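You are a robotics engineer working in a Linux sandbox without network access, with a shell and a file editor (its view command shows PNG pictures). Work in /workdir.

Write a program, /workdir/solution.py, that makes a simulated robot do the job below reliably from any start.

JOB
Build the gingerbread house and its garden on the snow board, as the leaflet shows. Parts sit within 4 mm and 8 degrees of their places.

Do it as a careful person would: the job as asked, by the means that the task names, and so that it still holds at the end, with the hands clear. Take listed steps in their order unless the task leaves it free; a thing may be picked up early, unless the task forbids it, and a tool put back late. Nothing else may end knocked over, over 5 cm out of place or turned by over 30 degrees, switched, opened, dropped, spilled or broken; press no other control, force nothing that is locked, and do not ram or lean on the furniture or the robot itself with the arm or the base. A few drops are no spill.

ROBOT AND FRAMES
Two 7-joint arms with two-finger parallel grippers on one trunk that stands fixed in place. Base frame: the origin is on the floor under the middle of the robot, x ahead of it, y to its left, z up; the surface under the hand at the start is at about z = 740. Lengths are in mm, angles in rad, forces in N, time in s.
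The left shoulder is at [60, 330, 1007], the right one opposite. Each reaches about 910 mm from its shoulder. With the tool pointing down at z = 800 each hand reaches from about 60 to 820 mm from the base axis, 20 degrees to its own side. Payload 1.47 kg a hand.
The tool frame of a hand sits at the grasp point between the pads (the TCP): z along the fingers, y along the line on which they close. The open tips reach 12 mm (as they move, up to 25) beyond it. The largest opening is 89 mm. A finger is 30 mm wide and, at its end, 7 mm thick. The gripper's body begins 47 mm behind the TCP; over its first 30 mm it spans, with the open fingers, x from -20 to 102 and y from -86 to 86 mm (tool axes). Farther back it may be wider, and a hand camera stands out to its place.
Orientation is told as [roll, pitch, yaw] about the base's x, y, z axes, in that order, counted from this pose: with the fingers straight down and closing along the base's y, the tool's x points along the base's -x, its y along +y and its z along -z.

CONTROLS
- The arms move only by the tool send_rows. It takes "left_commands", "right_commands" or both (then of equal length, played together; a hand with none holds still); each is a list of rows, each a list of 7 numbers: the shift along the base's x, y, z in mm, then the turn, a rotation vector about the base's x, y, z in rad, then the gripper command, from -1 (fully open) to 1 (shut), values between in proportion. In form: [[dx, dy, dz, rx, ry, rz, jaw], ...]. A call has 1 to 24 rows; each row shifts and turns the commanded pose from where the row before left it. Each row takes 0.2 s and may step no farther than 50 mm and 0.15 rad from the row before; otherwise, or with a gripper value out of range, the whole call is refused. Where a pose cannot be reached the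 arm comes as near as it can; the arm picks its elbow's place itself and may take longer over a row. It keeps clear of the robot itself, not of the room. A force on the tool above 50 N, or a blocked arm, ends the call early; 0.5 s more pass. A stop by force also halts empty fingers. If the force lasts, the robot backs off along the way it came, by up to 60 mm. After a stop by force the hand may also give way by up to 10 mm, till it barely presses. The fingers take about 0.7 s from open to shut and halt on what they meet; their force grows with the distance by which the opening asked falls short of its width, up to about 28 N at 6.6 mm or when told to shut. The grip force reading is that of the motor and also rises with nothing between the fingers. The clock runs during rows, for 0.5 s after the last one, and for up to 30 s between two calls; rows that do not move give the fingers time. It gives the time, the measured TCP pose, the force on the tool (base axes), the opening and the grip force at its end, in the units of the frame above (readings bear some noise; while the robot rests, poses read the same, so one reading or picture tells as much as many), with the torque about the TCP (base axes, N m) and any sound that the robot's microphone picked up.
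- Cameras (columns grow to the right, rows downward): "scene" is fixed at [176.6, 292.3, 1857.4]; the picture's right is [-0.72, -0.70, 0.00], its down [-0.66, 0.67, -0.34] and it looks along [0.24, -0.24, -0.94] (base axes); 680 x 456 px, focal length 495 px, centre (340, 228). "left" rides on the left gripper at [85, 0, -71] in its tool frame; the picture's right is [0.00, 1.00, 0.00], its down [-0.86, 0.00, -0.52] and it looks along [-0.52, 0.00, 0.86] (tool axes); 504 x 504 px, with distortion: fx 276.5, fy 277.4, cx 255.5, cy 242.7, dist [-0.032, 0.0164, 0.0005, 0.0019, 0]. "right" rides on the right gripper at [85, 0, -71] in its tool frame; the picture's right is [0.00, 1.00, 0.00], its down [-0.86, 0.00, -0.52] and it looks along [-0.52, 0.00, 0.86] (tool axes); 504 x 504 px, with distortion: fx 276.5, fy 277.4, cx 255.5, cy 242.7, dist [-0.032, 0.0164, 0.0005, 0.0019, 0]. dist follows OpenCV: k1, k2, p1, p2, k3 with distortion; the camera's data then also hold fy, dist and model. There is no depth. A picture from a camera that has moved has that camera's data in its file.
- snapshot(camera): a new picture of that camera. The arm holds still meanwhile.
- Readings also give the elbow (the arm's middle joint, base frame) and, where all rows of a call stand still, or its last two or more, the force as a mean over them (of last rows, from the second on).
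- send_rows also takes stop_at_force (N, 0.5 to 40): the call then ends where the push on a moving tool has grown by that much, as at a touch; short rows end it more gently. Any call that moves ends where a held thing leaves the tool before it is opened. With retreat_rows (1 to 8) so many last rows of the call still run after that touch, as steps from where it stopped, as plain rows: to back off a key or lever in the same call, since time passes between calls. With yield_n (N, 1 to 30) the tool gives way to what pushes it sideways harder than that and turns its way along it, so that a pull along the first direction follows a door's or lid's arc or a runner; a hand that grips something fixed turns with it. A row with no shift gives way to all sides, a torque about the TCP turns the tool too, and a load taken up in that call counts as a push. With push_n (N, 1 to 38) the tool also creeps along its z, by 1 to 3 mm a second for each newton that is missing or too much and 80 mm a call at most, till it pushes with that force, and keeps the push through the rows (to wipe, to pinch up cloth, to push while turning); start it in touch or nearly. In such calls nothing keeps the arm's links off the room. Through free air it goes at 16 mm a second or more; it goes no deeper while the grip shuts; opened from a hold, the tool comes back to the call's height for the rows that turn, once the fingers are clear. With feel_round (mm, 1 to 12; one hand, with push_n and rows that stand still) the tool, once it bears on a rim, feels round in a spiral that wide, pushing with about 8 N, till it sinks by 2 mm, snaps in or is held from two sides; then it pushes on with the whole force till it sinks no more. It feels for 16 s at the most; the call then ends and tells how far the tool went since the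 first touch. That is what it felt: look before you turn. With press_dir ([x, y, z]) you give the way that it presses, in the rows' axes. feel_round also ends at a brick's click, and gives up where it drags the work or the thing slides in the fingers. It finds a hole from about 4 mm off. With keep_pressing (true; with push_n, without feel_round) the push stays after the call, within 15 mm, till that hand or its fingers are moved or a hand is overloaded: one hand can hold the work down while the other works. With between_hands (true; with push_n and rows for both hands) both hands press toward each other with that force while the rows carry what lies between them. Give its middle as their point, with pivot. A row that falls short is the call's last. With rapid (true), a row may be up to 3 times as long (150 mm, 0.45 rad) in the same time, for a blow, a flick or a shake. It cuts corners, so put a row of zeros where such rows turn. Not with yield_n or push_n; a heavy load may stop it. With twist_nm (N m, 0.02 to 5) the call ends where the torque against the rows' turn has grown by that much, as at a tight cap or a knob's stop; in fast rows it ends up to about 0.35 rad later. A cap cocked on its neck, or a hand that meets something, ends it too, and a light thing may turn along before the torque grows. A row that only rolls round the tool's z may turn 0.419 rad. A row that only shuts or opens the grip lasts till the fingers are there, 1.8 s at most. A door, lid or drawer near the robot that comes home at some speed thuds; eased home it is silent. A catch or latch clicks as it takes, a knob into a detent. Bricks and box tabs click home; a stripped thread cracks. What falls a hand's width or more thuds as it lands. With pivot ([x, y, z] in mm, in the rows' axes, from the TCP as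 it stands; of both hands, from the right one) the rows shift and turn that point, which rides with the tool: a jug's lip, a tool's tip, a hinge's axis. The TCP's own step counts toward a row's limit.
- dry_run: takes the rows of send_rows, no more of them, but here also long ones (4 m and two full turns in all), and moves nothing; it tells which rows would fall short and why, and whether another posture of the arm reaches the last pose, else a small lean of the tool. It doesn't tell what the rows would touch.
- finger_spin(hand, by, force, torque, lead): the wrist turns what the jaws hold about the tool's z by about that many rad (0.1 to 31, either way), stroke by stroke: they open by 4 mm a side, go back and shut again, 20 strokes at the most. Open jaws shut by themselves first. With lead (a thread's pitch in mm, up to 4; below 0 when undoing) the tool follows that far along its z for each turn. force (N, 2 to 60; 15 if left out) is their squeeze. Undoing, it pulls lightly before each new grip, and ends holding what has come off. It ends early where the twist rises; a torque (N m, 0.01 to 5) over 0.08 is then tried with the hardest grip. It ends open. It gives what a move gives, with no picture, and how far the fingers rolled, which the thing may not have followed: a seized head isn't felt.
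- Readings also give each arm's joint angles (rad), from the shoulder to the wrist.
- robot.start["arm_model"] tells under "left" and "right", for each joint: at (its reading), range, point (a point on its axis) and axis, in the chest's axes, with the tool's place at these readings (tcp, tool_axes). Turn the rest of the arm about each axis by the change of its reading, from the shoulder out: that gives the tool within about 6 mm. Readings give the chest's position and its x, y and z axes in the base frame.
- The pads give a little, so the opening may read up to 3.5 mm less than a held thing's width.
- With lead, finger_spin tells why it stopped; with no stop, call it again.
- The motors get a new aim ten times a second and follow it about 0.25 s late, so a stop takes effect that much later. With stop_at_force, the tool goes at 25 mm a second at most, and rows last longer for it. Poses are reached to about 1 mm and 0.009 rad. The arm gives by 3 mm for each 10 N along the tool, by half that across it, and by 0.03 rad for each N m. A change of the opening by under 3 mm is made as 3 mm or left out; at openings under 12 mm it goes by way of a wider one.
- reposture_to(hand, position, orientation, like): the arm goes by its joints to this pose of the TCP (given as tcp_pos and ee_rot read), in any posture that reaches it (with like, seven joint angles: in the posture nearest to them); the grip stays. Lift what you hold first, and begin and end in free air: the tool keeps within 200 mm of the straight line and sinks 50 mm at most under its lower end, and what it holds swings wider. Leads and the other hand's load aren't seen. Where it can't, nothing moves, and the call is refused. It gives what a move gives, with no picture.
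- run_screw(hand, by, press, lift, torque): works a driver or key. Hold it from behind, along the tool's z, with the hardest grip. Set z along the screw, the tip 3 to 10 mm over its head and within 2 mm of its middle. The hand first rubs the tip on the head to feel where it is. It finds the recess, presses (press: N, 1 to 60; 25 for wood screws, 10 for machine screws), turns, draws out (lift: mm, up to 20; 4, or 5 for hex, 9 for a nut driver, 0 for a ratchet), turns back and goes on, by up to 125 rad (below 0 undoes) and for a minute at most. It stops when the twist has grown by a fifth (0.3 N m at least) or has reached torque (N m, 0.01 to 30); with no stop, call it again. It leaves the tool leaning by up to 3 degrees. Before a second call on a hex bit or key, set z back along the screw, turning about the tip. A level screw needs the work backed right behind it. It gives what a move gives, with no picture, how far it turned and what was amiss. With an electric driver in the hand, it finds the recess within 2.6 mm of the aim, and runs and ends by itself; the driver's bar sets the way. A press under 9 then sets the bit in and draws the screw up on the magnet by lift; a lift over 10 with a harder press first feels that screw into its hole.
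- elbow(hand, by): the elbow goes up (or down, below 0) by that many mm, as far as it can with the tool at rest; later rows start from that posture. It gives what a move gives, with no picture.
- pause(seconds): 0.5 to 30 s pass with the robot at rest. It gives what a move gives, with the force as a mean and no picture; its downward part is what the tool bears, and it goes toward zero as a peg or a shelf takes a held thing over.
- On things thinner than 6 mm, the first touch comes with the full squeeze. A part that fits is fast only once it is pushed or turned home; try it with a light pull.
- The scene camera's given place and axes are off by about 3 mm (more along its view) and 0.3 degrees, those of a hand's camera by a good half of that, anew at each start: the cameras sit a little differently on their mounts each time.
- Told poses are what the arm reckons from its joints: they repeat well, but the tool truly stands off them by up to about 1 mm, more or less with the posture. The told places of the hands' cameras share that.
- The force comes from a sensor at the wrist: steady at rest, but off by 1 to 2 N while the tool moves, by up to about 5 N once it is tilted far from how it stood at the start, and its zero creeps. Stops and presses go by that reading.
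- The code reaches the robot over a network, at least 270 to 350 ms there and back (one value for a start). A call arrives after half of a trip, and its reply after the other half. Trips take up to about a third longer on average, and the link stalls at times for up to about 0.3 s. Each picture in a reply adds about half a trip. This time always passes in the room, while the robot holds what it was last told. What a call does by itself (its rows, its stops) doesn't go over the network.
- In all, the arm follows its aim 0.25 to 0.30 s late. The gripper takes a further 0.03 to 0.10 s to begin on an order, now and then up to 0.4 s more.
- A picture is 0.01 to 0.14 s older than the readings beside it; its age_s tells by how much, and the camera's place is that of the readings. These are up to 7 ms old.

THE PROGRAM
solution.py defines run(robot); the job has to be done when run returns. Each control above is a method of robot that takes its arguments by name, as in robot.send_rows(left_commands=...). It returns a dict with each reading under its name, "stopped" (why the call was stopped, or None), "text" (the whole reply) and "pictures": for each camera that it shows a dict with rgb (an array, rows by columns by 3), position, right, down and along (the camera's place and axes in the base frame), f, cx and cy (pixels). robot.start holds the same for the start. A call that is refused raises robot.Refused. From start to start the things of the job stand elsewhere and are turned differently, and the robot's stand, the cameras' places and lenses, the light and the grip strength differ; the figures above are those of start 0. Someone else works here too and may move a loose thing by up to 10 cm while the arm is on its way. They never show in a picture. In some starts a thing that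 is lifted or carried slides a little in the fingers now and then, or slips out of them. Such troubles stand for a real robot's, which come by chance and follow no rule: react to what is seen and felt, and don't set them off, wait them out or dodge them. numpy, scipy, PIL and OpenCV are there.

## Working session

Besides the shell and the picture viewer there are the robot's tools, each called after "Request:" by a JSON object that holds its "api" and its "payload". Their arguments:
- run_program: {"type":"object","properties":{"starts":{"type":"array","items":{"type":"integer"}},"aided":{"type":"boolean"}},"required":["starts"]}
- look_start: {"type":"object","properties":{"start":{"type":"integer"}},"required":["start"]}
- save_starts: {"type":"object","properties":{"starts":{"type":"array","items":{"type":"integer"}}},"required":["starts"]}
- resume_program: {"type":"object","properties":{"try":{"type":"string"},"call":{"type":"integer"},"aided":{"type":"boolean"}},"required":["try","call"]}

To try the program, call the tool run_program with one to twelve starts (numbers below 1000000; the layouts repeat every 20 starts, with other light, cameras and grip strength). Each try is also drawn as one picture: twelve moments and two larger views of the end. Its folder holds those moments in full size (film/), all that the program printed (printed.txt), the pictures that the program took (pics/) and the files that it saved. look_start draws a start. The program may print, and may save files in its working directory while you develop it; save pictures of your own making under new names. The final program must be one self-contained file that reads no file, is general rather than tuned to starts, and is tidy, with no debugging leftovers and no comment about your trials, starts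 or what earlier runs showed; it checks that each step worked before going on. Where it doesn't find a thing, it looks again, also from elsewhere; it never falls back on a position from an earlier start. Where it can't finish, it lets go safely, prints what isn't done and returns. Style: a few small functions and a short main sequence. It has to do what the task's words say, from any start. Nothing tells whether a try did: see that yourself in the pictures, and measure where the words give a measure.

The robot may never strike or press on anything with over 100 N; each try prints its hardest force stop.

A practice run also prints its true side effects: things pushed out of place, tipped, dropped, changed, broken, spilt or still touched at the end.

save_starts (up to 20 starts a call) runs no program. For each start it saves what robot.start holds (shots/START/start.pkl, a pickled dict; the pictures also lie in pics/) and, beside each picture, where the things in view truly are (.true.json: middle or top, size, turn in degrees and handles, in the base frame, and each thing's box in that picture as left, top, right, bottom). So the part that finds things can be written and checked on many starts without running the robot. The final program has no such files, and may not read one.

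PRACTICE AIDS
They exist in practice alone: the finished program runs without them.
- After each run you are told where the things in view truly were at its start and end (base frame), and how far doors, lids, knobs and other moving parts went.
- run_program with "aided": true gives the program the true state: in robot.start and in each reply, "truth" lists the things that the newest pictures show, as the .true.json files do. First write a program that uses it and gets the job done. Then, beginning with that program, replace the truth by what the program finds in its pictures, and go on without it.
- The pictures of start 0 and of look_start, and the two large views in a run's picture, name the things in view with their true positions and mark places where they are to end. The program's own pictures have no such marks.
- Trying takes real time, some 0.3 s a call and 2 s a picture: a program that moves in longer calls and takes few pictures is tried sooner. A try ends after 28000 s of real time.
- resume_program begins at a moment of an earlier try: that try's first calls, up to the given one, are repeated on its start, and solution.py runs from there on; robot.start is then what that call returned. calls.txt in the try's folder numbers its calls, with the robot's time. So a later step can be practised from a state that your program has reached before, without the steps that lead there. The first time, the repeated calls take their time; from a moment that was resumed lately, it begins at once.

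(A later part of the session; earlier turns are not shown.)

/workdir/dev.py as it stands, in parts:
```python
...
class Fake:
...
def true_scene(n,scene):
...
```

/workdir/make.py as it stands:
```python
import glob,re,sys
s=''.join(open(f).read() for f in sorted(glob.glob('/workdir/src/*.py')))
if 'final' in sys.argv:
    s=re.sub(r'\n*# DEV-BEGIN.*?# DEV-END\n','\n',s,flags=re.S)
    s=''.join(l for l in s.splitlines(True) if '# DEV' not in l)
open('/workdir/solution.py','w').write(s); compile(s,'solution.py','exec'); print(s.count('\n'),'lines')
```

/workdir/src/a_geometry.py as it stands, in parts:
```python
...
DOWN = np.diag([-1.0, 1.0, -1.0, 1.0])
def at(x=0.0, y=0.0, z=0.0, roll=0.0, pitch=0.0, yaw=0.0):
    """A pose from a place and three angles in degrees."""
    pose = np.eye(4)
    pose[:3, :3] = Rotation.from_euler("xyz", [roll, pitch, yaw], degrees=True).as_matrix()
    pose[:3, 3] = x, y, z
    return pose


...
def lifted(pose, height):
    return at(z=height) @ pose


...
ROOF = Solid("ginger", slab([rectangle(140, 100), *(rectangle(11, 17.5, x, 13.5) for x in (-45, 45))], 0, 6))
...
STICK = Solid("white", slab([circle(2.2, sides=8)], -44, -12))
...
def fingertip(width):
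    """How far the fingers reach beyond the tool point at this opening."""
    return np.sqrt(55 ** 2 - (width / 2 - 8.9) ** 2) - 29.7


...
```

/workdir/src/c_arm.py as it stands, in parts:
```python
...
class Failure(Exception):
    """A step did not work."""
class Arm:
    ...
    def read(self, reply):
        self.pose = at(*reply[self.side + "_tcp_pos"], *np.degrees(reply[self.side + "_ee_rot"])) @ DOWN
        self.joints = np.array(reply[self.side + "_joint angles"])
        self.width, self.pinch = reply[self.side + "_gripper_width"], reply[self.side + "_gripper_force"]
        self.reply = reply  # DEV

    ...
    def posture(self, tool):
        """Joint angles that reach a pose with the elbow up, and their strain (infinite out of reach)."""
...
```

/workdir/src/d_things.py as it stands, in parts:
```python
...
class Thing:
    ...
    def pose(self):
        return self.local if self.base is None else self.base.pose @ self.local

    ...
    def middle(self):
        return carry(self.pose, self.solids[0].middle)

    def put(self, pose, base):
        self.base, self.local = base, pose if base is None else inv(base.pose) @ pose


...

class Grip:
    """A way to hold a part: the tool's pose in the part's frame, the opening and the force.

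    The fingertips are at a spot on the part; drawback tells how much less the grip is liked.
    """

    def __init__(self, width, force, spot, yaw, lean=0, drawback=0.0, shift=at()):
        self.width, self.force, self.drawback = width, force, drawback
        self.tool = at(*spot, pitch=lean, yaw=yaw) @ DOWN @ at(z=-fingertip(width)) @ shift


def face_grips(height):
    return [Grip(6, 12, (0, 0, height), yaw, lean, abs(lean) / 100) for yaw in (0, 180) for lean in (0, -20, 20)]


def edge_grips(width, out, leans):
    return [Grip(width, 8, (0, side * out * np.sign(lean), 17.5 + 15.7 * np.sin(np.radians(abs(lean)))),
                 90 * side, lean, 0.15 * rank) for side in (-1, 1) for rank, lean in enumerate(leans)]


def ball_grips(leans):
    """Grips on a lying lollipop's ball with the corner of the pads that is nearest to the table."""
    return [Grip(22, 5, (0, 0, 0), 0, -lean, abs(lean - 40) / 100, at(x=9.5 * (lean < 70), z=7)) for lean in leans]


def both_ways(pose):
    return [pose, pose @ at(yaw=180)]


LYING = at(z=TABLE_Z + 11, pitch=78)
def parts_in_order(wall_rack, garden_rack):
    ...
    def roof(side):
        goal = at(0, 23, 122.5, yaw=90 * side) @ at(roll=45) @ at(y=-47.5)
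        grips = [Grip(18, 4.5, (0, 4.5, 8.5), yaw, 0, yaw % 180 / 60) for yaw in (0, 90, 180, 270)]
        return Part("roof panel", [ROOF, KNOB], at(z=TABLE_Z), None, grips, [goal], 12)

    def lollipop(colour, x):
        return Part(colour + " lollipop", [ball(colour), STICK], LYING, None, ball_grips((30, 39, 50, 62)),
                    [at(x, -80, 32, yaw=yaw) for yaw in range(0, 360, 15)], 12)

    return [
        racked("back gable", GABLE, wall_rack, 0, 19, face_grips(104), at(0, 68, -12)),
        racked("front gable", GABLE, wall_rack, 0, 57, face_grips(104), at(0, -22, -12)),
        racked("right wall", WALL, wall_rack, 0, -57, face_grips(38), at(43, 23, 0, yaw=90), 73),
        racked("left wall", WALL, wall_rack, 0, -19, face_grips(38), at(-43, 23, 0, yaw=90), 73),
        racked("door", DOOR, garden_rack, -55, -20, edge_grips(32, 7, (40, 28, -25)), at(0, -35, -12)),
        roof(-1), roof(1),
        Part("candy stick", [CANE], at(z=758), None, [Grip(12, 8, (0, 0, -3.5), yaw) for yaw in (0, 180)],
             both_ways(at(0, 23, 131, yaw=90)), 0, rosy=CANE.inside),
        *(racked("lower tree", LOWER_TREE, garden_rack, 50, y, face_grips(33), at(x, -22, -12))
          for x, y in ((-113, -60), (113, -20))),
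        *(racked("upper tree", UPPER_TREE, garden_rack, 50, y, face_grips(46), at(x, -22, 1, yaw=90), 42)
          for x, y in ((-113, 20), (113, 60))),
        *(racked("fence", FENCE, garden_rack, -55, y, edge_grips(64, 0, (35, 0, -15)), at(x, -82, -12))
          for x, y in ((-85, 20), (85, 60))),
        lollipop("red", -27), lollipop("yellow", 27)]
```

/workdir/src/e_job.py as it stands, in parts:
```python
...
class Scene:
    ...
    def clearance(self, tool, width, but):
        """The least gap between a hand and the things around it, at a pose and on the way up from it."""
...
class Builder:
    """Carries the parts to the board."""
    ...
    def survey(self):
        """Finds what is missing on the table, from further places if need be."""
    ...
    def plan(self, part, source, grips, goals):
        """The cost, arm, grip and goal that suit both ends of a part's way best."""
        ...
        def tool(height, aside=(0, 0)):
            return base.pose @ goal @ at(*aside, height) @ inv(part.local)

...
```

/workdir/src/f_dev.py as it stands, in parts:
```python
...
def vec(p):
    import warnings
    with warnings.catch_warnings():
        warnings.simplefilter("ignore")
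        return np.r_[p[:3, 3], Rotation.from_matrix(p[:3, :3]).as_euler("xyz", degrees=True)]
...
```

```bash
cd /workdir && cat src/e_job.py src/f_dev.py
```

```text
# ---------------------------------------------------------------- finding things

LOOSE, IN_RACK, ON_BOARD = [8, 8, 1, 0.2, 0.2, 5], [1, 0.7, 0.5, 0.7, 0.5, 0.5], [2, 2, 3, 3, 3, 3]
IN_HAND, SLIPPED = [0.1, 0.1, 0.1, 0.4, 0.1, 0.7], [4, 0.1, 4, 1, 6, 3]


class Scene:
    """Where the things are, as far as the pictures have shown."""

    def __init__(self):
        self.board = Thing("snow board", [BOARD], at(z=BOARD_Z))
        racks = [Thing("wall rack", [WALL_RACK], at(z=RACK_Z)), Thing("garden rack", [GARDEN_RACK], at(z=RACK_Z))]
        leaflet = Thing("leaflet", [LEAFLET], at(z=TABLE_Z), printed=DRAWINGS,
                        blue=[(x, -12, 0) for x in range(-220, 221, 10)])
        self.parts = parts_in_order(*racks)
        self.things = [self.board, *racks, leaflet, *self.parts]

    def known(self, but=None):
        return [t for t in self.things if t is not but and (t.base if isinstance(t.base, Thing) else t).found]

    def outlines(self, view, thing):
        """A thing's outlines, without what the hand and other parts hide or may be taken for."""
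        def in_front(other):
            rays = carry(other.pose, other.solids[0].inside) - view.pose[:3, 3]
            lengths, ray = np.linalg.norm(rays, axis=1), thing.middle - view.pose[:3, 3]
            return lengths[np.argmax(rays @ ray / lengths)] < np.linalg.norm(ray)

        parts = [t for t in self.known(but=thing) if isinstance(t, Part) and (
            not isinstance(thing, Part) or in_front(t) or t.solids[0].colour == thing.solids[0].colour)]
        hidden = view.hidden_by([view.hand, *((s, t.pose) for t in parts for s in t.solids)])
        floor = BOARD_Z + 1 if isinstance(thing, Part) and thing.base else 0.0
        return [outline(view, solid, thing.pose, hidden, floor) for solid in thing.solids]

    def marks(self, thing):
        """Points of a thing and of what stands on it by colour, and points of the table around it."""
        plan, marks = inv(level(thing.pose, 0)), {}
        for t in [thing, *(p for p in self.parts if p.base is thing)]:
            for colour, points in [*((s.colour, s.inside) for s in t.solids), *t.signs.items()]:
                marks.setdefault(colour, []).extend(carry(plan @ t.pose, points))
        own = carry(plan @ thing.pose, thing.solids[0].points)
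        low, high = own.min(0) - 14, own.max(0) + 14
        marks.setdefault("blue", Solid("blue", box(*low[:2], TABLE_Z + 8, *high[:2], TABLE_Z + 8)).points)
        return {colour: np.random.default_rng(0).permutation(points)[:80] for colour, points in marks.items()}

    def measure(self, view, thing, slack):
        """Fits a thing near its known pose; gives the share of its outline that shows, and the new pose."""
        group = [thing, *(p for p in self.parts if p.base is thing is not self.board)]
        held = isinstance(thing.base, Arm)
        frame = thing.base.pose @ at(z=15) if held else level(thing.pose, thing.pose[2, 3])
        outlines = [o for t in group for o in self.outlines(view, t)]
        motion, share = fit(view, outlines, frame, slack, squash=0.03 * held)
        return share, motion @ thing.pose

    def trial(self, view, thing, pose, slack):
        """Like measure, but from a rough pose; what is known of the thing stays as it is."""
        before = thing.local
        for _ in range(2):
            thing.put(pose, thing.base)
            share, pose = self.measure(view, thing, slack)
        thing.local = before
        return share, pose

    def confirm(self, view, thing, slack):
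        """Measures a thing near where it should be; tells whether the picture shows it there."""
        share, pose = self.measure(view, thing, slack)
        log(f"   fit {thing.name} d {vec(inv(thing.pose) @ pose)} share {share:.2f} n {fit.total}", error(thing) if isinstance(thing, Part) else "")  # DEV
        record(view, thing, pose)  # DEV
        if share > 0.45:
            thing.put(pose, thing.base)
        return share > 0.45

    def find(self, views, thing, near, radius):
        """Searches pictures for a thing that lies on the table; tells whether it was found."""
        thing.found, results = False, []
        others = [(s, t.pose) for t in self.known() if t is not self.board or not isinstance(thing, Part)
                  for s in t.solids]
        marks, attitude, thing.found = self.marks(thing), inv(level(thing.pose, 0)) @ thing.pose, True
        for view in views:
            place, score = search(view, view.hidden_by([view.hand, *others]), marks, near, radius)
            share, pose = best(self.trial(view, thing, place @ at(yaw=yaw) @ attitude, LOOSE) for yaw in (0, 90, 180, 270))
            log(f"   find {thing.name} {vec(pose)} score {score:.2f} share {share:.2f}")  # DEV
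            results.append((score ** 3 * share, pose))
        score, pose = best(results)
        thing.found = score > 0.12
        if thing.found:
            thing.local = pose
        return thing.found

    def clearance(self, tool, width, but):
        """The least gap between a hand and the things around it, at a pose and on the way up from it."""
        points = np.vstack([carry(t.pose, np.r_[s.points[::2], s.inside[::2]]) for t in self.known(but) for s in t.solids])
        points = points[np.linalg.norm(points - tool[:3, 3], axis=1) < 330]
        points = np.vstack([carry(inv(lifted(tool, height)), points) for height in (0, 25, 50)])
        boxes = hand_boxes(width)[:, None]
        gaps = np.linalg.norm(np.maximum(0, np.maximum(boxes[..., :3] - points, points - boxes[..., 3:])), axis=2)
        body = carry(tool, Solid("black", *(box(*b) for b in boxes[4:, 0]), spacing=500).points)
        return gaps.min(initial=body[:, 2].min() - TABLE_Z - 15)


def best(results):
    return max(results, key=lambda result: result[0])


# ---------------------------------------------------------------- building

SIDESTEPS = sorted(((x, y) for x in (0, 1.1, -1.1, 2.2, -2.2) for y in (0, 0.7, -0.7, 1.4, -1.4)),
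                   key=lambda step: np.hypot(*step))[:17]


class Builder:
    """Carries the parts to the board."""

    def __init__(self, robot):
        self.arms, self.scene, self.free_spots = [Arm(robot, "left"), Arm(robot, "right")], Scene(), []

    def use(self, arm):
        for other in self.arms:
            if other is not arm:
                other.park()

    def overview(self, arm, x, y):
        self.use(arm)
        if all(part.base is not arm for part in self.scene.parts):
            arm.set_width(89)
        arm.travel(at(x, y * arm.sign, 1180, yaw=12 * arm.sign) @ DOWN)
        return arm.look()

    def survey(self):
        """Finds what is missing on the table, from further places if need be."""
        for x, y in ((375, 170), (500, 330), (300, 100)):
            views = [self.overview(arm, x, y) for arm in self.arms[::-1]]
            for thing in self.scene.things:
                if not thing.found:
                    self.scene.find(views, thing, (520, 0), 650)
            if all(thing.found for thing in self.scene.things):
                break

    def cost(self, arm, part, tool, width):
        strain = arm.posture(tool)[1] + arm.posture(lifted(tool, 70))[1]
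        gap = self.scene.clearance(tool, width + 8, part) if strain < np.inf else 0
        return strain + np.exp(-gap / 3) if gap > 1 else np.inf

    def plan(self, part, source, grips, goals):
        """The cost, arm, grip and goal that suit both ends of a part's way best."""
        options = [(np.inf, None, None, None)]
        for arm in self.arms:
            for grip in grips:
                taking = self.cost(arm, part, source @ grip.tool, grip.width) + grip.drawback
                if taking < min(option[0] for option in options):
                    options += [(taking + self.cost(arm, part, goal @ grip.tool, grip.width), arm, grip, goal)
                                for goal in goals]
        return min(options, key=lambda option: option[0])

    def locate(self, arm, thing):
        """Measures a loose thing from where the hand is, searching for it if need be; tells whether it stayed."""
        expected, view = thing.pose, arm.look()
        if self.scene.confirm(view, thing, LOOSE) or self.scene.find([view], thing, thing.middle[:2], 130):
            return view if max(apart(expected, thing.pose)) < 15 else None
        self.survey()
        if not thing.found:
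            raise Failure(f"the {thing.name} is not to be seen")

    def approach(self, part, grips, goals):
        """Brings a hand over a part, till the part is seen where the hand expects it."""
        for _ in range(4):
            board = self.scene.board.pose
            cost, arm, grip, goal = self.plan(part, part.pose, grips, [board @ goal for goal in goals])
            if arm is None:
                raise Failure("no grip reaches both its place and its goal")
            log(f"  plan {part.name}: {arm.side} cost {cost:.2f} grip {vec(grip.tool @ DOWN)} goal {vec(inv(board) @ goal)}")  # DEV
            self.use(arm)
            arm.set_width(grip.width + 14)
            arm.travel(lifted(part.pose @ grip.tool, 70))
            view = self.locate(arm, part.base or part)
            if view:
                if part.base:
                    self.scene.confirm(view, part, IN_RACK)
                return arm, grip, inv(board) @ goal
        raise Failure("it does not stay in place")

    def pick(self, arm, part, grip):
        tool = part.pose @ grip.tool
        arm.move(lifted(tool, 45))
        if arm.feel(tool, force=3):
            raise Failure("the fingers met something on the way down")
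        arm.move(tool)
        if not arm.grip(grip.width, grip.force):
            raise Failure("the fingers missed it")
        if part.solids[0] is ROOF:
            self.free_spots.append(part.middle[:2])
        part.base, part.local = arm, inv(grip.tool)
        arm.move(lifted(arm.pose, 16), step=4)

    def check_hold(self, view, part, held):
        """Measures a part in the hand; gives how it is held, which is another way only if it has slipped."""
        part.local = held
        share, pose = self.scene.measure(view, part, IN_HAND)
        log(f"   hand {part.name} d {vec(inv(part.pose) @ pose)} sq {fit.state[6]:.3f} share {share:.2f} n {fit.total} pinch {part.base.pinch}", error(part))  # DEV
        record(view, part, pose)  # DEV
        other, slipped = self.scene.trial(view, part, part.pose, SLIPPED)
        log(f"   wide {part.name} d {vec(inv(part.pose) @ slipped)} share {other:.2f}")  # DEV
        if other > max(0.5, share + 0.3):
            part.put(slipped, part.base)
            return part.local
        if share > 0.45:
            part.put(pose, part.base)
        return held

    def insert(self, arm, part, base, goal, depth, force):
        """Lowers a held part into its place on the board or in a rack, feeling around if it stands on the rim."""
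        def tool(height, aside=(0, 0)):
            return base.pose @ goal @ at(*aside, height) @ inv(part.local)

        for _ in range(3):
            arm.travel(lifted(tool(depth + 6), 60))
            view = self.locate(arm, base)
            if view:
                break
        held = self.check_hold(view or arm.look(), part, part.local)
        arm.move(lifted(tool(depth + 6), 25))
        if arm.feel(tool(depth + 6)):
            raise Failure("it met something on the way down")
        for aside in SIDESTEPS:
            view = arm.look()
            self.scene.confirm(view, base, [1.5, 1.5, 0.7, 0.2, 0.2, 0.7])
            held = self.check_hold(view, part, held)
            arm.move(tool(depth + 2.5, aside))
            if not arm.feel(tool(depth - 4, aside), step=1.5):
                arm.feel(tool(-6, aside), step=3, force=force, yield_n=1.2)
            log(f"   aside {aside} at {vec(inv(base.pose @ goal) @ part.pose)} F {arm.reply[arm.side + '_contact_force']}")  # DEV
            if (inv(base.pose @ goal) @ part.pose)[2, 3] < 5:
                return
            arm.move(tool(depth + 6, aside), step=8)
        raise Failure("it does not go in")

    def lay_down(self, arm, part, pose):
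        tool = pose @ inv(part.local)
        arm.travel(lifted(tool, 40))
        arm.feel(lifted(tool, -3), step=3)

    def release(self, arm, part, base):
        part.put(part.pose, base)
        arm.set_width(arm.width + 9)
        arm.move(arm.pose @ at(z=-30) if part.solids[0] is ROOF else lifted(arm.pose, 30), step=10)
        arm.move(lifted(arm.pose, 40))

    def turn_round(self, part):
        """Lays a lollipop anew where a roof panel lay, so that a leaning hand can take it."""
        board = self.scene.board.pose
        places = [at(*spot, yaw=yaw) @ LYING for spot in self.free_spots for yaw in range(0, 360, 45)]
        costs = [self.plan(part, place, part.grips[1:2], [board @ goal for goal in part.goals[::2]])[0] for place in places]
        goals = [inv(board) @ place for place, cost in zip(places, costs) if cost < min(costs) + 1]
        arm, grip, goal = self.approach(part, ball_grips([78]) + [Grip(22, 5, (0, 0, 0), 180, 78, 0, at(z=7))], goals)
        self.pick(arm, part, grip)
        self.lay_down(arm, part, board @ goal)
        self.release(arm, part, None)

    def build(self, part):
        board = self.scene.board
        if STICK in part.solids and self.plan(part, part.pose, part.grips, [board.pose @ g for g in part.goals])[0] > 4:
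            self.turn_round(part)
        arm, grip, goal = self.approach(part, part.grips, part.goals)
        home = part.base, part.local
        self.pick(arm, part, grip)
        try:
            self.insert(arm, part, board, goal, part.depth, 1 + grip.force / 3)
        except Failure as trouble:
            log("   FAIL insert", trouble, arm.pinch, arm.width)  # DEV
            if arm.pinch > 1.5 and home[0]:
                self.insert(arm, part, *home, 11, 3)
            elif arm.pinch > 1.5:
                self.lay_down(arm, part, home[1])
            self.release(arm, part, home[0])
            raise
        self.release(arm, part, board)
        view = arm.look()
        part.local = goal
        self.scene.confirm(view, board, LOOSE)
        self.scene.confirm(view, part, ON_BOARD)

    def retreat(self):
        for arm in self.arms:
            for part in self.scene.parts:
                if part.base is arm:
                    self.release(arm, part, None)
            if arm.pose[2, 3] < 950:
                arm.set_width(min(89, arm.width + 9))
                arm.feel(lifted(arm.pose, 70), step=10, force=10)


def run(robot):
    robot = Logged(robot)  # DEV
    builder = Builder(robot)
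    builder.survey()
    roofs = [p for p in builder.scene.parts if p.solids[0] is ROOF]
    if (roofs[0].middle[1] > roofs[1].middle[1]) != (builder.scene.board.pose[1, 0] < 0):
        roofs[0].goals, roofs[1].goals = roofs[1].goals, roofs[0].goals
    for part in builder.scene.parts:
        for _ in range(2):
            log(f"== {part.name}")  # DEV
            try:
                builder.build(part)
                break
            except (Failure, robot.Refused) as trouble:
                print(f"The {part.name} is not built in: {trouble}")
                log("   FAIL", trouble, truth(robot))  # DEV
                builder.retreat()
    for arm in builder.arms:
        arm.park()
    finish(robot, builder)  # DEV


# DEV-BEGIN
import os, pickle
np.set_printoptions(precision=2, suppress=True, linewidth=200)
STATE = {"t": 0.0, "pic": 0, "calls": 0, "truth": {}, "records": []}
LOG = open("log.txt", "w") if os.environ.get("NOLOG") is None else None
def log(*a):
    print(f"[{STATE['t']:6.1f} c{STATE['calls']} p{STATE['pic']}]", *a, file=LOG, flush=True)
def vec(p):
    import warnings
    with warnings.catch_warnings():
        warnings.simplefilter("ignore")
        return np.r_[p[:3, 3], Rotation.from_matrix(p[:3, :3]).as_euler("xyz", degrees=True)]
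class Logged:
    def __init__(s, robot): s.robot, s.start, s.Refused = robot, robot.start, robot.Refused
    def __getattr__(s, name):
        def call(**kw):
            STATE["calls"] += 1
            r = getattr(s.robot, name)(**kw)
            STATE["t"] = r.get("t", STATE["t"])
            if name == "snapshot":
                STATE["pic"] += 1
                if r.get("truth"): STATE["truth"] = r["truth"]
            if r["stopped"] and "as much as was asked" not in r["stopped"]: log("   STOP", name, r["stopped"])
            extra = [l for l in r["text"].split("\n") if l and not l.startswith(("t:", "left_", "right_", "chest", "stopped", "every row", "left joints allow", "right joints allow"))]
            if extra and name not in ("snapshot", "dry_run"): log("   TEXT", [e[:200] for e in extra])
            return r
        return call
def truth(robot): return [(t["name"], t["centre"], t["yaw"], t["tilt"]) for t in STATE["truth"]]
def dots(view):
    out = [np.zeros((0, 3), np.float32)]
    for colour, uv, n in fit.outlines:
        o, c = edge_offsets(view, colour, uv, n, 2)
        out.append(np.c_[uv, c & (np.abs(o) < 1)].astype(np.float32))
    return np.vstack(out)
def record(view, thing, pose):
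    STATE["records"].append(dict(pic=STATE["pic"], name=thing.name, prior=thing.pose, pose=pose, view=view.pose, tool=view.hand[1], dots=dots(view)))
    if LOG: pickle.dump(STATE["records"], open("records.pkl", "wb"))
TRUE_NAME = {"gable": "gable wall", "wall": "side wall", "door": "chocolate door panel", "fence": "biscuit fence", "lower tree": "lower tree piece", "upper tree": "upper tree piece"}
def error(part):
    name = TRUE_NAME.get(part.name, TRUE_NAME.get(part.name.split()[-1], part.name))
    pts = np.vstack([s.points for s in part.solids]); mid = carry(part.pose, (pts.min(0) + pts.max(0)) / 2)
    ts = [t for t in STATE["truth"] if t["name"] == name]
    if not ts: return "true: -"
    t = min(ts, key=lambda t: np.linalg.norm(t["centre"] - mid))
    return f"true: {(part.pose[:3, :3].T @ (t['centre'] - mid)).round(1)} yaw {(t['yaw'] - heading(part.pose) + 90) % 180 - 90:.0f} tilt {t['tilt']}/{np.degrees(np.arccos(part.pose[2, 2])):.0f}"
def finish(robot, builder):
    robot.snapshot(camera="scene")
    log("END", truth(robot))
    pickle.dump(STATE["truth"], open("end.pkl", "wb"))
    print(" \n" * 1200)
# DEV-END
```

```bash
cd /workdir && cat dev.py t4.py lg.sh rv.py; nproc; free -g
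```

```text
import glob,json,os,pickle,sys,time
os.environ['NOLOG']='1'
import numpy as np, cv2
exec(compile(''.join(open(f).read() for f in sorted(glob.glob('/workdir/src/*.py'))),'/workdir/solution.py','exec'))
from geo import load,save
def tile(ims,cols,out='/workdir/tmp/a.png'):
    ims=list(ims)
    while len(ims)%cols: ims.append(ims[0]*0)
    save(out,np.vstack([np.hstack(ims[i:i+cols]) for i in range(0,len(ims),cols)]))
class Fake:
    def __init__(s,n): s.start=pickle.load(open(f'/workdir/shots/{n%20}/start.pkl','rb'))
def layout(n):
    th={}
    for c in ['scene','left','right']:
        for t in json.load(open(f'/workdir/shots/{n%20}/pics/000_{c}.true.json'))['things']: th[(t['name'],tuple(t['centre']))]=t
    by={}
    for (k,c),t in sorted(th.items()): by.setdefault(k,[]).append(t)
    return by
def true_scene(n,scene):
    L=layout(n); b=L['snow board'][0]; scene.board.local=at(*b['centre'][:2],760,yaw=b['yaw'])
    def rack(name,names,local):
        ts=[t for k in names for t in L.get(k,[])]
        t=ts[0]; c=np.mean([t['centre'] for t in ts],0); return at(*c[:2],758,yaw=t['yaw'])@at(*(-np.array(local)))
    scene.things[1].local=rack('w',['gable wall'],(0,38)); scene.things[2].local=rack('g',['chocolate door panel'],(-55,-20))
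    for p,t in zip([p for p in scene.parts if p.name=='roof panel'],L['roof panel']): p.local=at(*t['centre'][:2],740,yaw=t['yaw'])
    for p in scene.parts:
        if 'lolli' in p.name:
            t=L[p.name][0]; p.local=at(*t['centre'][:2],751,yaw=t['yaw']-90)@at(x=16,pitch=78)
        if p.name=='candy stick': p.local=at(b['centre'][0]+175,b['centre'][1]+70,758,yaw=71+n*40)
    scene.things[3].local=at(b['centre'][0]+290,b['centre'][1]-200,740,yaw=-90)
    for t in scene.things: t.found=True
PAL=dict(blue=(60,110,220),white=(255,255,255),ginger=(150,70,10),wood=(230,180,100),green=(0,190,0),red=(255,0,0),yellow=(255,255,0),pink=(255,120,220))
def classes(v):
    im=sum(v.maps[k][...,None]*np.array(c) for k,c in PAL.items())+(v.maps['neutral']-v.maps['white'])[...,None]*90
    return im.clip(0,255).astype(np.uint8)[::-1,::-1]
def pics(d): return sorted((f for f in glob.glob(d+'/pics/*.png') if not f.split('/')[-1].startswith('000')),key=lambda f:int(f.split('/')[-1].split('_')[0]))
def survey_views(d):
    out=[]
    for s in pickle.load(open(d+'/survey.pkl','rb')):
        p=load(pics(d)[s['pic']-1]); g=white_balance(p['rgb']); m,sh=camera_offset(View(p,g),s['tool']); v=View(p,g,m); v.hand=hand_solid(89),s['tool']; v.share=sh; v.pic=p; out.append(v)
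    return out
def up(im): return np.ascontiguousarray(im.astype(np.uint8)[::-1,::-1])
from dev import *
import __main__
quiet=[]
for n in map(int,sys.argv[1:]) if len(sys.argv)>1 else range(20):
    B=Builder(Fake(n)); t=time.time()
    try: true_scene(n,B.scene)
    except Exception as e: print(n,'layout incomplete',repr(e)); continue
    roofs=[p for p in B.scene.parts if p.solids[0] is ROOF]
    if (roofs[0].middle[1] > roofs[1].middle[1]) != (B.scene.board.pose[1, 0] < 0): roofs[0].goals, roofs[1].goals = roofs[1].goals, roofs[0].goals
    out=[]
    import dev; msgs=[]; dev.log=lambda *a: msgs.append(a[0])
    for p in B.scene.parts:
        try:
            arm,hold,goal=B.plan(p); c=float(msgs[-1].split('cost ')[1].split()[0]); i=[k for k,g in enumerate(p.grips) if g is hold][0]
            out.append(f'{arm.side[0].upper()}{i}:{c:.1f}')
            if len(sys.argv)>1: print(msgs[-1],arm.posture(p.pose@hold)[0],arm.posture(B.scene.board.pose@goal@hold)[0])
        except Failure: out.append('FAIL-'+p.name); goal=p.goals[0]
        p.base,p.local=B.scene.board,goal
    print(n,vec(B.scene.board.pose)[[0,1,5]],' '.join(out),round(time.time()-t))
#!/bin/bash
sed 's/  */ /g; s/\[ /[/g; s/ \]/]/g; s/-0\. /0 /g; s/ 0\. / 0 /g' $1/log.txt | cut -c1-${2:-170}
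# python3 rv.py RUN pic,pic,... [cols] [size] [crop u0,v0,u1,v1 in the turned picture]
from dev import *
d=sys.argv[1]; sel=[int(x) for x in sys.argv[2].split(',')]; cols=int(sys.argv[3]) if len(sys.argv)>3 else 3; size=int(sys.argv[4]) if len(sys.argv)>4 else 600
crop=[int(x) for x in sys.argv[5].split(',')] if len(sys.argv)>5 else [0,0,504,504]
R=pickle.load(open(d+'/records.pkl','rb')); ims=[]
for k in sel:
    v=View(load(pics(d)[k-1])); s=size/(crop[2]-crop[0])
    im=cv2.resize(up(v.rgb)[crop[1]:crop[3],crop[0]:crop[2]],None,fx=s,fy=s,interpolation=cv2.INTER_CUBIC)
    if not os.environ.get('RAW'):
      for j,r in enumerate([r for r in R if r['pic']==k]):
        for u,w,ok in r['dots']:
            cv2.circle(im,(int(((503-u-crop[0]+.5)*s-.5)*16),int(((503-w-crop[1]+.5)*s-.5)*16)),16,((0,255,0),(0,255,255))[j%2] if ok else (255,0,0),-1,shift=4)
    cv2.putText(im,str(k),(5,20),0,.7,(255,0,0),2); ims.append(im)
tile(ims,cols)
2
               total        used        free      shared  buff/cache   available
Mem:               3           0           3           0           0           3
Swap:              0           0           0
```

View /workdir/start0/pics/000_scene.png

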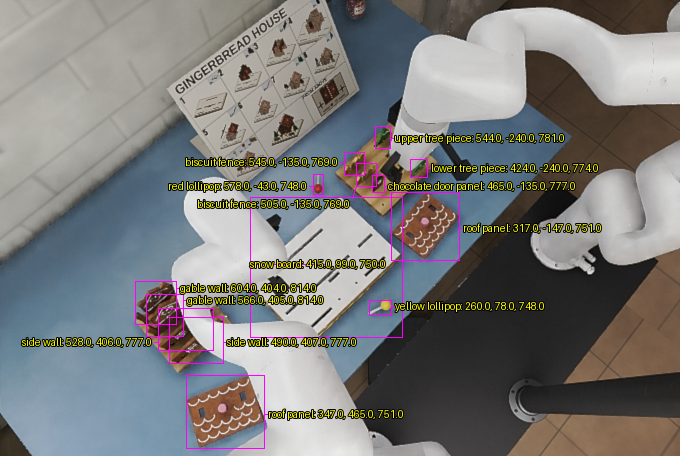

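```bash
cd /workdir && cat > t4.py <<'EOF'
from dev import *
for n in map(int,sys.argv[1:]) if len(sys.argv)>1 else range(20):
    B=Builder(Fake(n)); t=time.time()
    try: true_scene(n,B.scene)
    except Exception as e: print(n,'layout incomplete',repr(e)); continue
    roofs=[p for p in B.scene.parts if p.solids[0] is ROOF]
    if (roofs[0].middle[1] > roofs[1].middle[1]) != (B.scene.board.pose[1, 0] < 0): roofs[0].goals, roofs[1].goals = roofs[1].goals, roofs[0].goals
    out=[]; board=B.scene.board.pose
    for p in B.scene.parts:
        c,arm,grip,goal=B.plan(p,p.pose,p.grips,[board@g for g in p.goals])
        if p.solids[0] is ROOF: B.free_spots.append(p.middle[:2])
        if arm: out.append(f'{arm.side[0].upper()}{p.grips.index(grip)}:{c:.1f}')
        else: out.append('FAIL-'+p.name); goal=board@p.goals[0]
        if STICK in p.solids and c>4:
            places = [at(*spot, yaw=yaw) @ LYING for spot in B.free_spots for yaw in range(0, 360, 45)]
            costs = [B.plan(p, place, p.grips[1:2], [board @ g for g in p.goals[::2]])[0] for place in places]
            goals = [place for place, cost in zip(places, costs) if cost < min(costs) + 1]
            gs=ball_grips([78]) + [Grip(22, 5, (0, 0, 0), 180, 78, 0, at(z=7))]
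            c2,a2,g2,_=B.plan(p,p.pose,gs,goals)
            out.append(f'(turn {min(costs):.1f} n{len(goals)} {c2:.1f})')
        p.put(goal,B.scene.board)
    print(n,vec(B.scene.board.pose)[[0,1,5]],' '.join(out),round(time.time()-t),flush=True)
EOF
(python3 t4.py 0 1 2 3 4 5 6 7 8 9 > tmp/t4a.txt 2>&1 &  python3 t4.py 10 11 12 13 14 15 16 17 18 19 > tmp/t4b.txt 2>&1; wait); cat tmp/t4a.txt tmp/t4b.txt
```

```text
0 [415.  99. -92.] L0:0.1 L0:0.1 L0:0.3 L0:0.3 R2:1.4 L2:0.5 L0:0.5 L1:0.3 R0:0.3 R0:0.3 R0:0.5 R0:0.5 R2:0.8 R2:0.8 FAIL-red lollipop (turn 0.9 n14 0.7) R1:1.2 19
1 [426. -66. -84.] L3:0.2 L3:0.2 L3:0.4 L3:0.3 L0:1.2 R0:0.5 R2:0.4 R1:0.3 R3:0.2 R3:0.2 R3:0.5 R3:0.4 R2:0.8 R2:1.1 R1:1.1 FAIL-yellow lollipop (turn 0.9 n13 0.8) 14
2 [407.  52. -92.] L0:0.1 L0:0.1 L0:0.4 L0:0.3 R2:1.3 L0:1.4 L2:0.5 L0:0.3 R0:0.3 R0:0.2 R0:0.5 R0:0.4 R2:0.8 R2:0.8 L1:1.3 FAIL-yellow lollipop (turn 0.9 n13 0.4) 19
3 [506. -10. -83.] L0:0.1 L0:0.1 L0:0.3 L0:0.3 L0:1.2 L0:0.4 R2:0.3 L0:0.3 R3:0.2 R3:0.1 R3:0.4 R3:0.4 R2:0.7 R2:0.8 L1:1.2 R1:0.8 10
4 [467.  92. -84.] L0:0.1 L0:0.1 L0:0.3 L0:0.3 L5:1.3 L2:0.4 L0:0.4 L0:0.3 R0:0.2 R0:0.2 R0:0.5 R0:0.4 R2:0.8 R2:0.8 L1:1.0 L1:1.2 13
5 [483.  38. -90.] L3:0.1 L3:0.1 L3:0.3 L3:0.3 L0:1.3 L0:0.6 R2:0.6 L1:0.3 R3:0.2 R3:0.2 R3:0.5 R3:0.4 R2:0.7 R2:0.8 L1:0.9 R0:1.1 12
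6 [510. -63.  82.] L3:0.2 L3:0.1 L3:0.3 L3:0.4 R2:0.9 R2:0.4 L0:0.4 L1:0.4 R3:0.1 R3:0.2 R3:0.4 R3:0.4 R2:0.4 R2:0.5 R1:1.5 R1:0.4 9
7 [431.   6. -89.] L3:0.1 L3:0.1 L3:0.4 L3:0.3 R2:1.3 L2:0.6 L0:0.7 L1:0.3 R0:0.3 R0:0.2 R0:0.5 R0:0.4 R2:0.8 R2:0.8 R1:1.3 R1:0.9 13
8 [449. 100.  98.] L0:0.1 L0:0.1 L0:0.3 L0:0.3 L0:0.9 L0:0.6 L2:0.4 L1:0.3 R3:0.1 R3:0.3 R3:0.4 R3:0.5 R2:0.5 L5:0.7 R1:0.9 R0:1.2 10
9 [525.  -2. -73.] L3:0.1 L3:0.1 L3:0.3 L3:0.3 L0:1.0 R2:0.3 L0:0.5 L1:0.3 R3:0.2 R3:0.1 R3:0.4 R3:0.3 R2:0.8 R0:1.7 FAIL-red lollipop (turn 0.7 n11 0.1) FAIL-yellow lollipop (turn 0.9 n14 inf) 18
10 [453.   2. -84.] L3:0.1 L3:0.1 L3:0.3 L3:0.3 L0:1.2 R2:0.5 L2:0.7 L0:0.3 R0:0.2 R0:0.2 R0:0.5 R0:0.4 R2:0.8 R2:0.8 L1:1.0 FAIL-yellow lollipop (turn 0.9 n12 0.4) 17
11 [377.  68. 179.] L0:0.2 L0:0.1 L0:0.4 L0:0.3 R2:1.1 L2:0.3 L2:0.7 L0:0.6 R0:0.2 R0:0.4 R0:0.5 R0:0.6 R2:0.6 R2:0.7 L1:0.8 R0:1.0 12
12 [424.  61. -93.] L0:0.1 L0:0.1 L0:0.4 L0:0.3 R2:1.3 L0:0.5 L0:0.7 L0:0.3 R0:0.3 R0:0.2 R0:0.5 R0:0.4 R2:0.8 R2:0.8 R1:1.8 L1:1.4 12
13 [471.   8. -88.] L3:0.1 L3:0.1 L3:0.3 L3:0.3 R0:1.2 R2:0.6 L0:0.6 L0:0.3 R3:0.2 R3:0.2 R3:0.5 R3:0.4 R2:0.7 R2:0.8 L1:1.1 R1:1.4 14
14 [516.  88. -87.] L0:0.1 L0:0.1 L0:0.3 L0:0.3 R2:1.3 R2:0.4 L0:0.3 L1:0.3 R0:0.2 R0:0.2 R0:0.5 R0:0.4 R2:0.7 R2:0.7 FAIL-red lollipop (turn 0.8 n15 0.2) L1:1.6 13
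15 [479.  57. -93.] L3:0.1 L3:0.1 L3:0.3 L3:0.3 R2:1.3 L2:0.6 L2:0.5 L1:0.3 R0:0.2 R0:0.2 R0:0.5 R0:0.4 R2:0.7 R2:0.8 FAIL-red lollipop (turn 0.8 n11 0.9) R1:1.3 18
16 [385.  15. -94.] L3:0.1 L3:0.2 L3:0.4 L3:0.3 R0:1.3 L0:0.7 L0:0.5 L1:0.4 R3:0.3 R3:0.3 R3:0.5 R3:0.4 R2:0.8 R2:0.9 R1:1.4 L1:1.5 11
17 [464.  63.  95.] L0:0.1 L3:0.1 L0:0.3 L0:0.3 L0:0.8 L2:0.5 L0:0.4 L1:0.3 R3:0.1 R3:0.2 R3:0.4 R3:0.5 R2:0.5 L0:0.9 FAIL-red lollipop (turn 0.3 n10 inf) L1:0.8 13
18 [555.  96. -99.] L0:0.1 L0:0.1 L0:0.3 L0:0.2 L0:1.4 R2:0.4 L0:0.2 L1:0.3 L5:0.5 R0:0.2 R2:0.9 R0:0.4 R2:0.7 R5:1.0 FAIL-red lollipop (turn 0.8 n14 inf) L0:1.5 12
19 [396.  40. -80.] L0:0.1 L0:0.1 L0:0.4 L0:0.3 L0:1.3 R0:0.7 L2:0.5 L0:0.3 R0:0.3 R0:0.2 R0:0.5 R0:0.4 R2:0.8 R2:0.9 L0:1.3 R1:1.1 13
```

```bash
cd /workdir && cat > t5.py <<'EOF'
from dev import *
for n in map(int,sys.argv[1:]):
    B=Builder(Fake(n)); true_scene(n,B.scene); board=B.scene.board.pose
    for p in B.scene.parts[:-2]: p.put(board@p.goals[0],B.scene.board)
    for p in B.scene.parts[-2:]:
        print(n,p.name,vec(p.pose@at(pitch=-78)),'garden',vec(B.scene.things[2].pose)[[0,1,5]],'wall',vec(B.scene.things[1].pose)[[0,1,5]])
        for g in p.grips+ball_grips([78]) + [Grip(22, 5, (0, 0, 0), 180, 78, 0, at(z=7))]:
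            t=p.pose@g.tool
            print('   ',vec(g.tool@DOWN)[3:],[(round(a.posture(t)[1],1),round(a.posture(lifted(t,70))[1],1)) for a in B.arms],round(B.scene.clearance(t,30,p),1))
EOF
python3 t5.py 0 1 9 17 18
```

```text
0 red lollipop [567.29 -31.11 751.     0.     0.   132.  ] garden [ 485. -190.  -90.] wall [547.02 405.83 -92.  ]
    [  0. -30.   0.] [(np.float64(0.1), np.float64(0.1)), (np.float64(0.2), np.float64(0.2))] 0.0
    [  0. -39.   0.] [(np.float64(0.1), np.float64(0.3)), (np.float64(0.2), np.float64(0.1))] 0.0
    [  0. -50.   0.] [(np.float64(0.4), np.float64(0.2)), (np.float64(0.1), np.float64(0.1))] 0.0
    [  0. -62.   0.] [(np.float64(0.1), np.float64(0.1)), (np.float64(0.1), np.float64(0.1))] 12.7
    [  0. -78.   0.] [(np.float64(0.0), np.float64(0.0)), (np.float64(0.0), np.float64(0.0))] 29.3
    [  0.  78. 180.] [(np.float64(0.5), np.float64(0.5)), (np.float64(0.0), np.float64(0.0))] 0.0
0 yellow lollipop [ 253.75   63.27  751.      0.      0.   -113.  ] garden [ 485. -190.  -90.] wall [547.02 405.83 -92.  ]
    [  0. -30.   0.] [(np.float64(0.4), np.float64(0.3)), (np.float64(0.2), np.float64(0.3))] 14.2
    [  0. -39.   0.] [(np.float64(0.3), np.float64(0.3)), (np.float64(0.2), np.float64(0.3))] 18.4
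    [  0. -50.   0.] [(np.float64(0.3), np.float64(0.2)), (np.float64(0.3), np.float64(0.6))] 22.8
    [  0. -62.   0.] [(np.float64(0.2), np.float64(0.2)), (np.float64(0.5), np.float64(0.3))] 21.4
    [  0. -78.   0.] [(np.float64(0.2), np.float64(0.2)), (np.float64(0.2), np.float64(0.1))] 18.6
    [  0.  78. 180.] [(np.float64(0.2), np.float64(0.2)), (inf, inf)] 18.6
1 red lollipop [ 690.67 -210.65  751.      0.      0.   -102.  ] garden [ 540. -345.  -90.] wall [560.37 215.21 -82.  ]
    [  0. -30.   0.] [(inf, inf), (np.float64(0.1), np.float64(0.1))] 5.4
    [  0. -39.   0.] [(inf, inf), (np.float64(0.1), np.float64(0.1))] 4.9
    [  0. -50.   0.] [(inf, inf), (np.float64(0.0), np.float64(0.0))] 4.8
    [  0. -62.   0.] [(inf, inf), (np.float64(0.0), np.float64(0.0))] 4.7
    [  0. -78.   0.] [(inf, inf), (np.float64(0.0), np.float64(0.0))] 2.9
    [  0.  78. 180.] [(inf, inf), (np.float64(0.0), np.float64(0.0))] 2.9
1 yellow lollipop [ 695.6  -388.59  751.      0.      0.    -77.  ] garden [ 540. -345.  -90.] wall [560.37 215.21 -82.  ]
    [  0. -30.   0.] [(inf, inf), (inf, np.float64(0.6))] 0.0
    [  0. -39.   0.] [(inf, inf), (np.float64(0.1), np.float64(0.1))] 0.0
    [  0. -50.   0.] [(inf, inf), (np.float64(0.0), np.float64(0.0))] 0.0
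    [  0. -62.   0.] [(inf, inf), (np.float64(0.0), np.float64(0.0))] 1.5
    [  0. -78.   0.] [(inf, inf), (np.float64(0.0), np.float64(0.0))] 1.7
    [  0.  78. 180.] [(inf, inf), (np.float64(0.0), np.float64(0.0))] 1.7
9 red lollipop [ 649.73 -458.25  751.      0.      0.    -23.  ] garden [ 640. -295.  -90.] wall [691.57 289.63 -71.  ]
    [  0. -30.   0.] [(inf, inf), (inf, inf)] 14.2
    [  0. -39.   0.] [(inf, inf), (inf, inf)] 18.4
    [  0. -50.   0.] [(inf, inf), (np.float64(1.2), inf)] 22.8
    [  0. -62.   0.] [(inf, inf), (np.float64(0.6), np.float64(0.6))] 26.5
    [  0. -78.   0.] [(inf, inf), (np.float64(0.5), np.float64(0.5))] 29.3
    [  0.  78. 180.] [(inf, inf), (np.float64(0.0), np.float64(0.0))] 29.3
9 yellow lollipop [757.51 -93.89 751.     0.     0.    44.  ] garden [ 640. -295.  -90.] wall [691.57 289.63 -71.  ]
    [  0. -30.   0.] [(inf, inf), (inf, inf)] 0.0
    [  0. -39.   0.] [(inf, inf), (inf, inf)] 0.0
    [  0. -50.   0.] [(inf, inf), (inf, inf)] 11.7
    [  0. -62.   0.] [(inf, inf), (inf, inf)] 26.5
    [  0. -78.   0.] [(inf, inf), (inf, inf)] 29.3
    [  0.  78. 180.] [(inf, inf), (inf, inf)] 14.3
17 red lollipop [ 749.95 -255.12  751.      0.      0.     83.  ] garden [ 614.25 -231.69  -80.  ] wall [689.37 308.79 -98.  ]
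    [  0. -30.   0.] [(inf, inf), (inf, inf)] 0.0
    [  0. -39.   0.] [(inf, inf), (inf, inf)] 0.0
    [  0. -50.   0.] [(inf, inf), (inf, inf)] 0.0
    [  0. -62.   0.] [(inf, inf), (np.float64(0.1), np.float64(0.1))] 0.0
    [  0. -78.   0.] [(inf, inf), (np.float64(0.0), np.float64(0.0))] 0.0
    [  0.  78. 180.] [(inf, inf), (np.float64(0.0), np.float64(0.0))] 0.0
17 yellow lollipop [ 355.4  -148.06  751.      0.      0.     54.  ] garden [ 614.25 -231.69  -80.  ] wall [689.37 308.79 -98.  ]
    [  0. -30.   0.] [(np.float64(0.2), np.float64(0.1)), (np.float64(0.6), np.float64(0.6))] 0.0
    [  0. -39.   0.] [(np.float64(0.1), np.float64(0.1)), (np.float64(0.6), np.float64(0.5))] 14.1
    [  0. -50.   0.] [(np.float64(0.1), np.float64(0.1)), (np.float64(0.5), np.float64(0.5))] 22.8
    [  0. -62.   0.] [(np.float64(0.1), np.float64(0.1)), (np.float64(0.4), np.float64(0.3))] 26.5
    [  0. -78.   0.] [(np.float64(0.1), np.float64(0.1)), (np.float64(0.3), np.float64(0.2))] 29.3
    [  0.  78. 180.] [(np.float64(0.1), np.float64(0.1)), (np.float64(0.1), np.float64(0.1))] 29.3
18 red lollipop [764.22 -49.06 751.     0.     0.    18.  ] garden [ 640. -195.  -90.] wall [669.02 363.83 -92.  ]
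    [  0. -30.   0.] [(inf, inf), (inf, inf)] 0.0
    [  0. -39.   0.] [(inf, inf), (inf, inf)] 0.0
    [  0. -50.   0.] [(inf, inf), (inf, inf)] 22.8
    [  0. -62.   0.] [(inf, inf), (inf, inf)] 26.5
    [  0. -78.   0.] [(inf, inf), (inf, inf)] 29.3
    [  0.  78. 180.] [(inf, inf), (inf, inf)] 17.0
18 yellow lollipop [ 764.06 -134.78  751.      0.      0.    108.  ] garden [ 640. -195.  -90.] wall [669.02 363.83 -92.  ]
    [  0. -30.   0.] [(np.float64(0.4), np.float64(0.1)), (inf, inf)] 8.4
    [  0. -39.   0.] [(inf, inf), (inf, inf)] 15.7
    [  0. -50.   0.] [(inf, inf), (inf, inf)] 16.8
    [  0. -62.   0.] [(inf, inf), (inf, inf)] 17.4
    [  0. -78.   0.] [(inf, inf), (inf, inf)] 15.2
    [  0.  78. 180.] [(inf, inf), (inf, inf)] 15.2
```

```bash
cd /workdir && python3 - <<'EOF'
import re
p='src/d_things.py'; s=open(p).read()
a=s.index('class Grip:'); b=s.index('def both_ways')
s=s[:a]+'''class Grip:
    """A way to hold a part: the opening, the force, the fingertips' pose in its frame, and how much less it is liked."""

    def __init__(self, width, force, tips, drawback=0.0):
        self.width, self.force, self.drawback = width, force, drawback
        self.tool = tips @ DOWN @ at(z=-fingertip(width))


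def face_grips(height):
    return [Grip(6, 12, at(z=height, pitch=lean, yaw=yaw), abs(lean) / 100) for yaw in (0, 180) for lean in (0, -20, 20)]


def edge_grips(width, out, leans):
    return [Grip(width, 8, at(0, side * out * np.sign(lean), 17.5 + 15.7 * np.sin(np.radians(abs(lean))),
                              pitch=lean, yaw=90 * side), 0.15 * rank)
            for side in (-1, 1) for rank, lean in enumerate(leans)]


def ball_grips(yaws, leans):
    """Grips on a lying lollipop's ball, with that corner of the pads which is nearest to the table."""
    return [Grip(22, 5, at(pitch=-78) @ at(pitch=lean, yaw=yaw) @ at(x=-9.5 * np.sign(lean), z=-7),
                 abs(lean - leans[0]) / 100 + abs(np.sin(np.radians(yaw)))) for yaw in yaws for lean in leans]


'''+s[b:]
s=s.replace('Grip(18, 4.5, (0, 4.5, 8.5), yaw, 0, yaw % 180 / 60)','Grip(18, 4.5, at(0, 4.5, 8.5, yaw=yaw), yaw % 180 / 60)')
s=s.replace('ball_grips((30, 39, 50, 62))','ball_grips([0], (39, 48, 28, 16))')
s=s.replace('Grip(12, 8, (0, 0, -3.5), yaw)','Grip(12, 8, at(z=-3.5, yaw=yaw))')
open(p,'w').write(s)
p='src/e_job.py'; s=open(p).read()
s=s.replace('ball_grips([78]) + [Grip(22, 5, (0, 0, 0), 180, 78, 0, at(z=7))], goals)','ball_grips((0, 25, -25, 180, 155, 205), (0, 20, -20)), goals)')
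s=s.replace('part.grips[1:2]','part.grips[:1]')
s=s.replace('''        board = self.scene.board
        if STICK''','''        board = self.scene.board
        if not (part.base or part).found:
            self.survey()
        if not (part.base or part).found:
            raise Failure("it is not to be seen")
        if STICK''')
open(p,'w').write(s)
s=open('t4.py').read().replace('ball_grips([78]) + [Grip(22, 5, (0, 0, 0), 180, 78, 0, at(z=7))]','ball_grips((0, 25, -25, 180, 155, 205), (0, 20, -20))').replace('p.grips[1:2]','p.grips[:1]')
open('t4.py','w').write(s)
EOF
python3 make.py; (python3 t4.py 0 9 > tmp/t4a.txt 2>&1 &  python3 t4.py 18 1 > tmp/t4b.txt 2>&1; wait); cat tmp/t4a.txt tmp/t4b.txt
```

```text
975 lines
0 [415.  99. -92.] L0:0.1 L0:0.1 L0:0.3 L0:0.3 R2:1.4 L2:0.5 L0:0.5 L1:0.3 R0:0.3 R0:0.3 R0:0.5 R0:0.5 R2:0.8 R2:0.8 FAIL-red lollipop (turn 0.8 n14 0.3) R0:1.2 21
9 [525.  -2. -73.] L3:0.1 L3:0.1 L3:0.3 L3:0.3 L0:1.0 R2:0.3 L0:0.5 L1:0.3 R3:0.2 R3:0.1 R3:0.4 R3:0.3 R2:0.8 R0:1.7 FAIL-red lollipop (turn 0.7 n11 0.1) FAIL-yellow lollipop (turn 0.9 n14 0.3) 20
18 [555.  96. -99.] L0:0.1 L0:0.1 L0:0.3 L0:0.2 L0:1.4 R2:0.4 L0:0.2 L1:0.3 L5:0.5 R0:0.2 R2:0.9 R0:0.4 R2:0.7 R5:1.0 FAIL-red lollipop (turn 0.8 n14 0.3) L1:1.5 14
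1 [426. -66. -84.] L3:0.2 L3:0.2 L3:0.4 L3:0.3 L0:1.2 R0:0.5 R2:0.4 R1:0.3 R3:0.2 R3:0.2 R3:0.5 R3:0.4 R2:0.8 R2:1.1 R0:1.1 FAIL-yellow lollipop (turn 0.9 n13 0.8) 15
```

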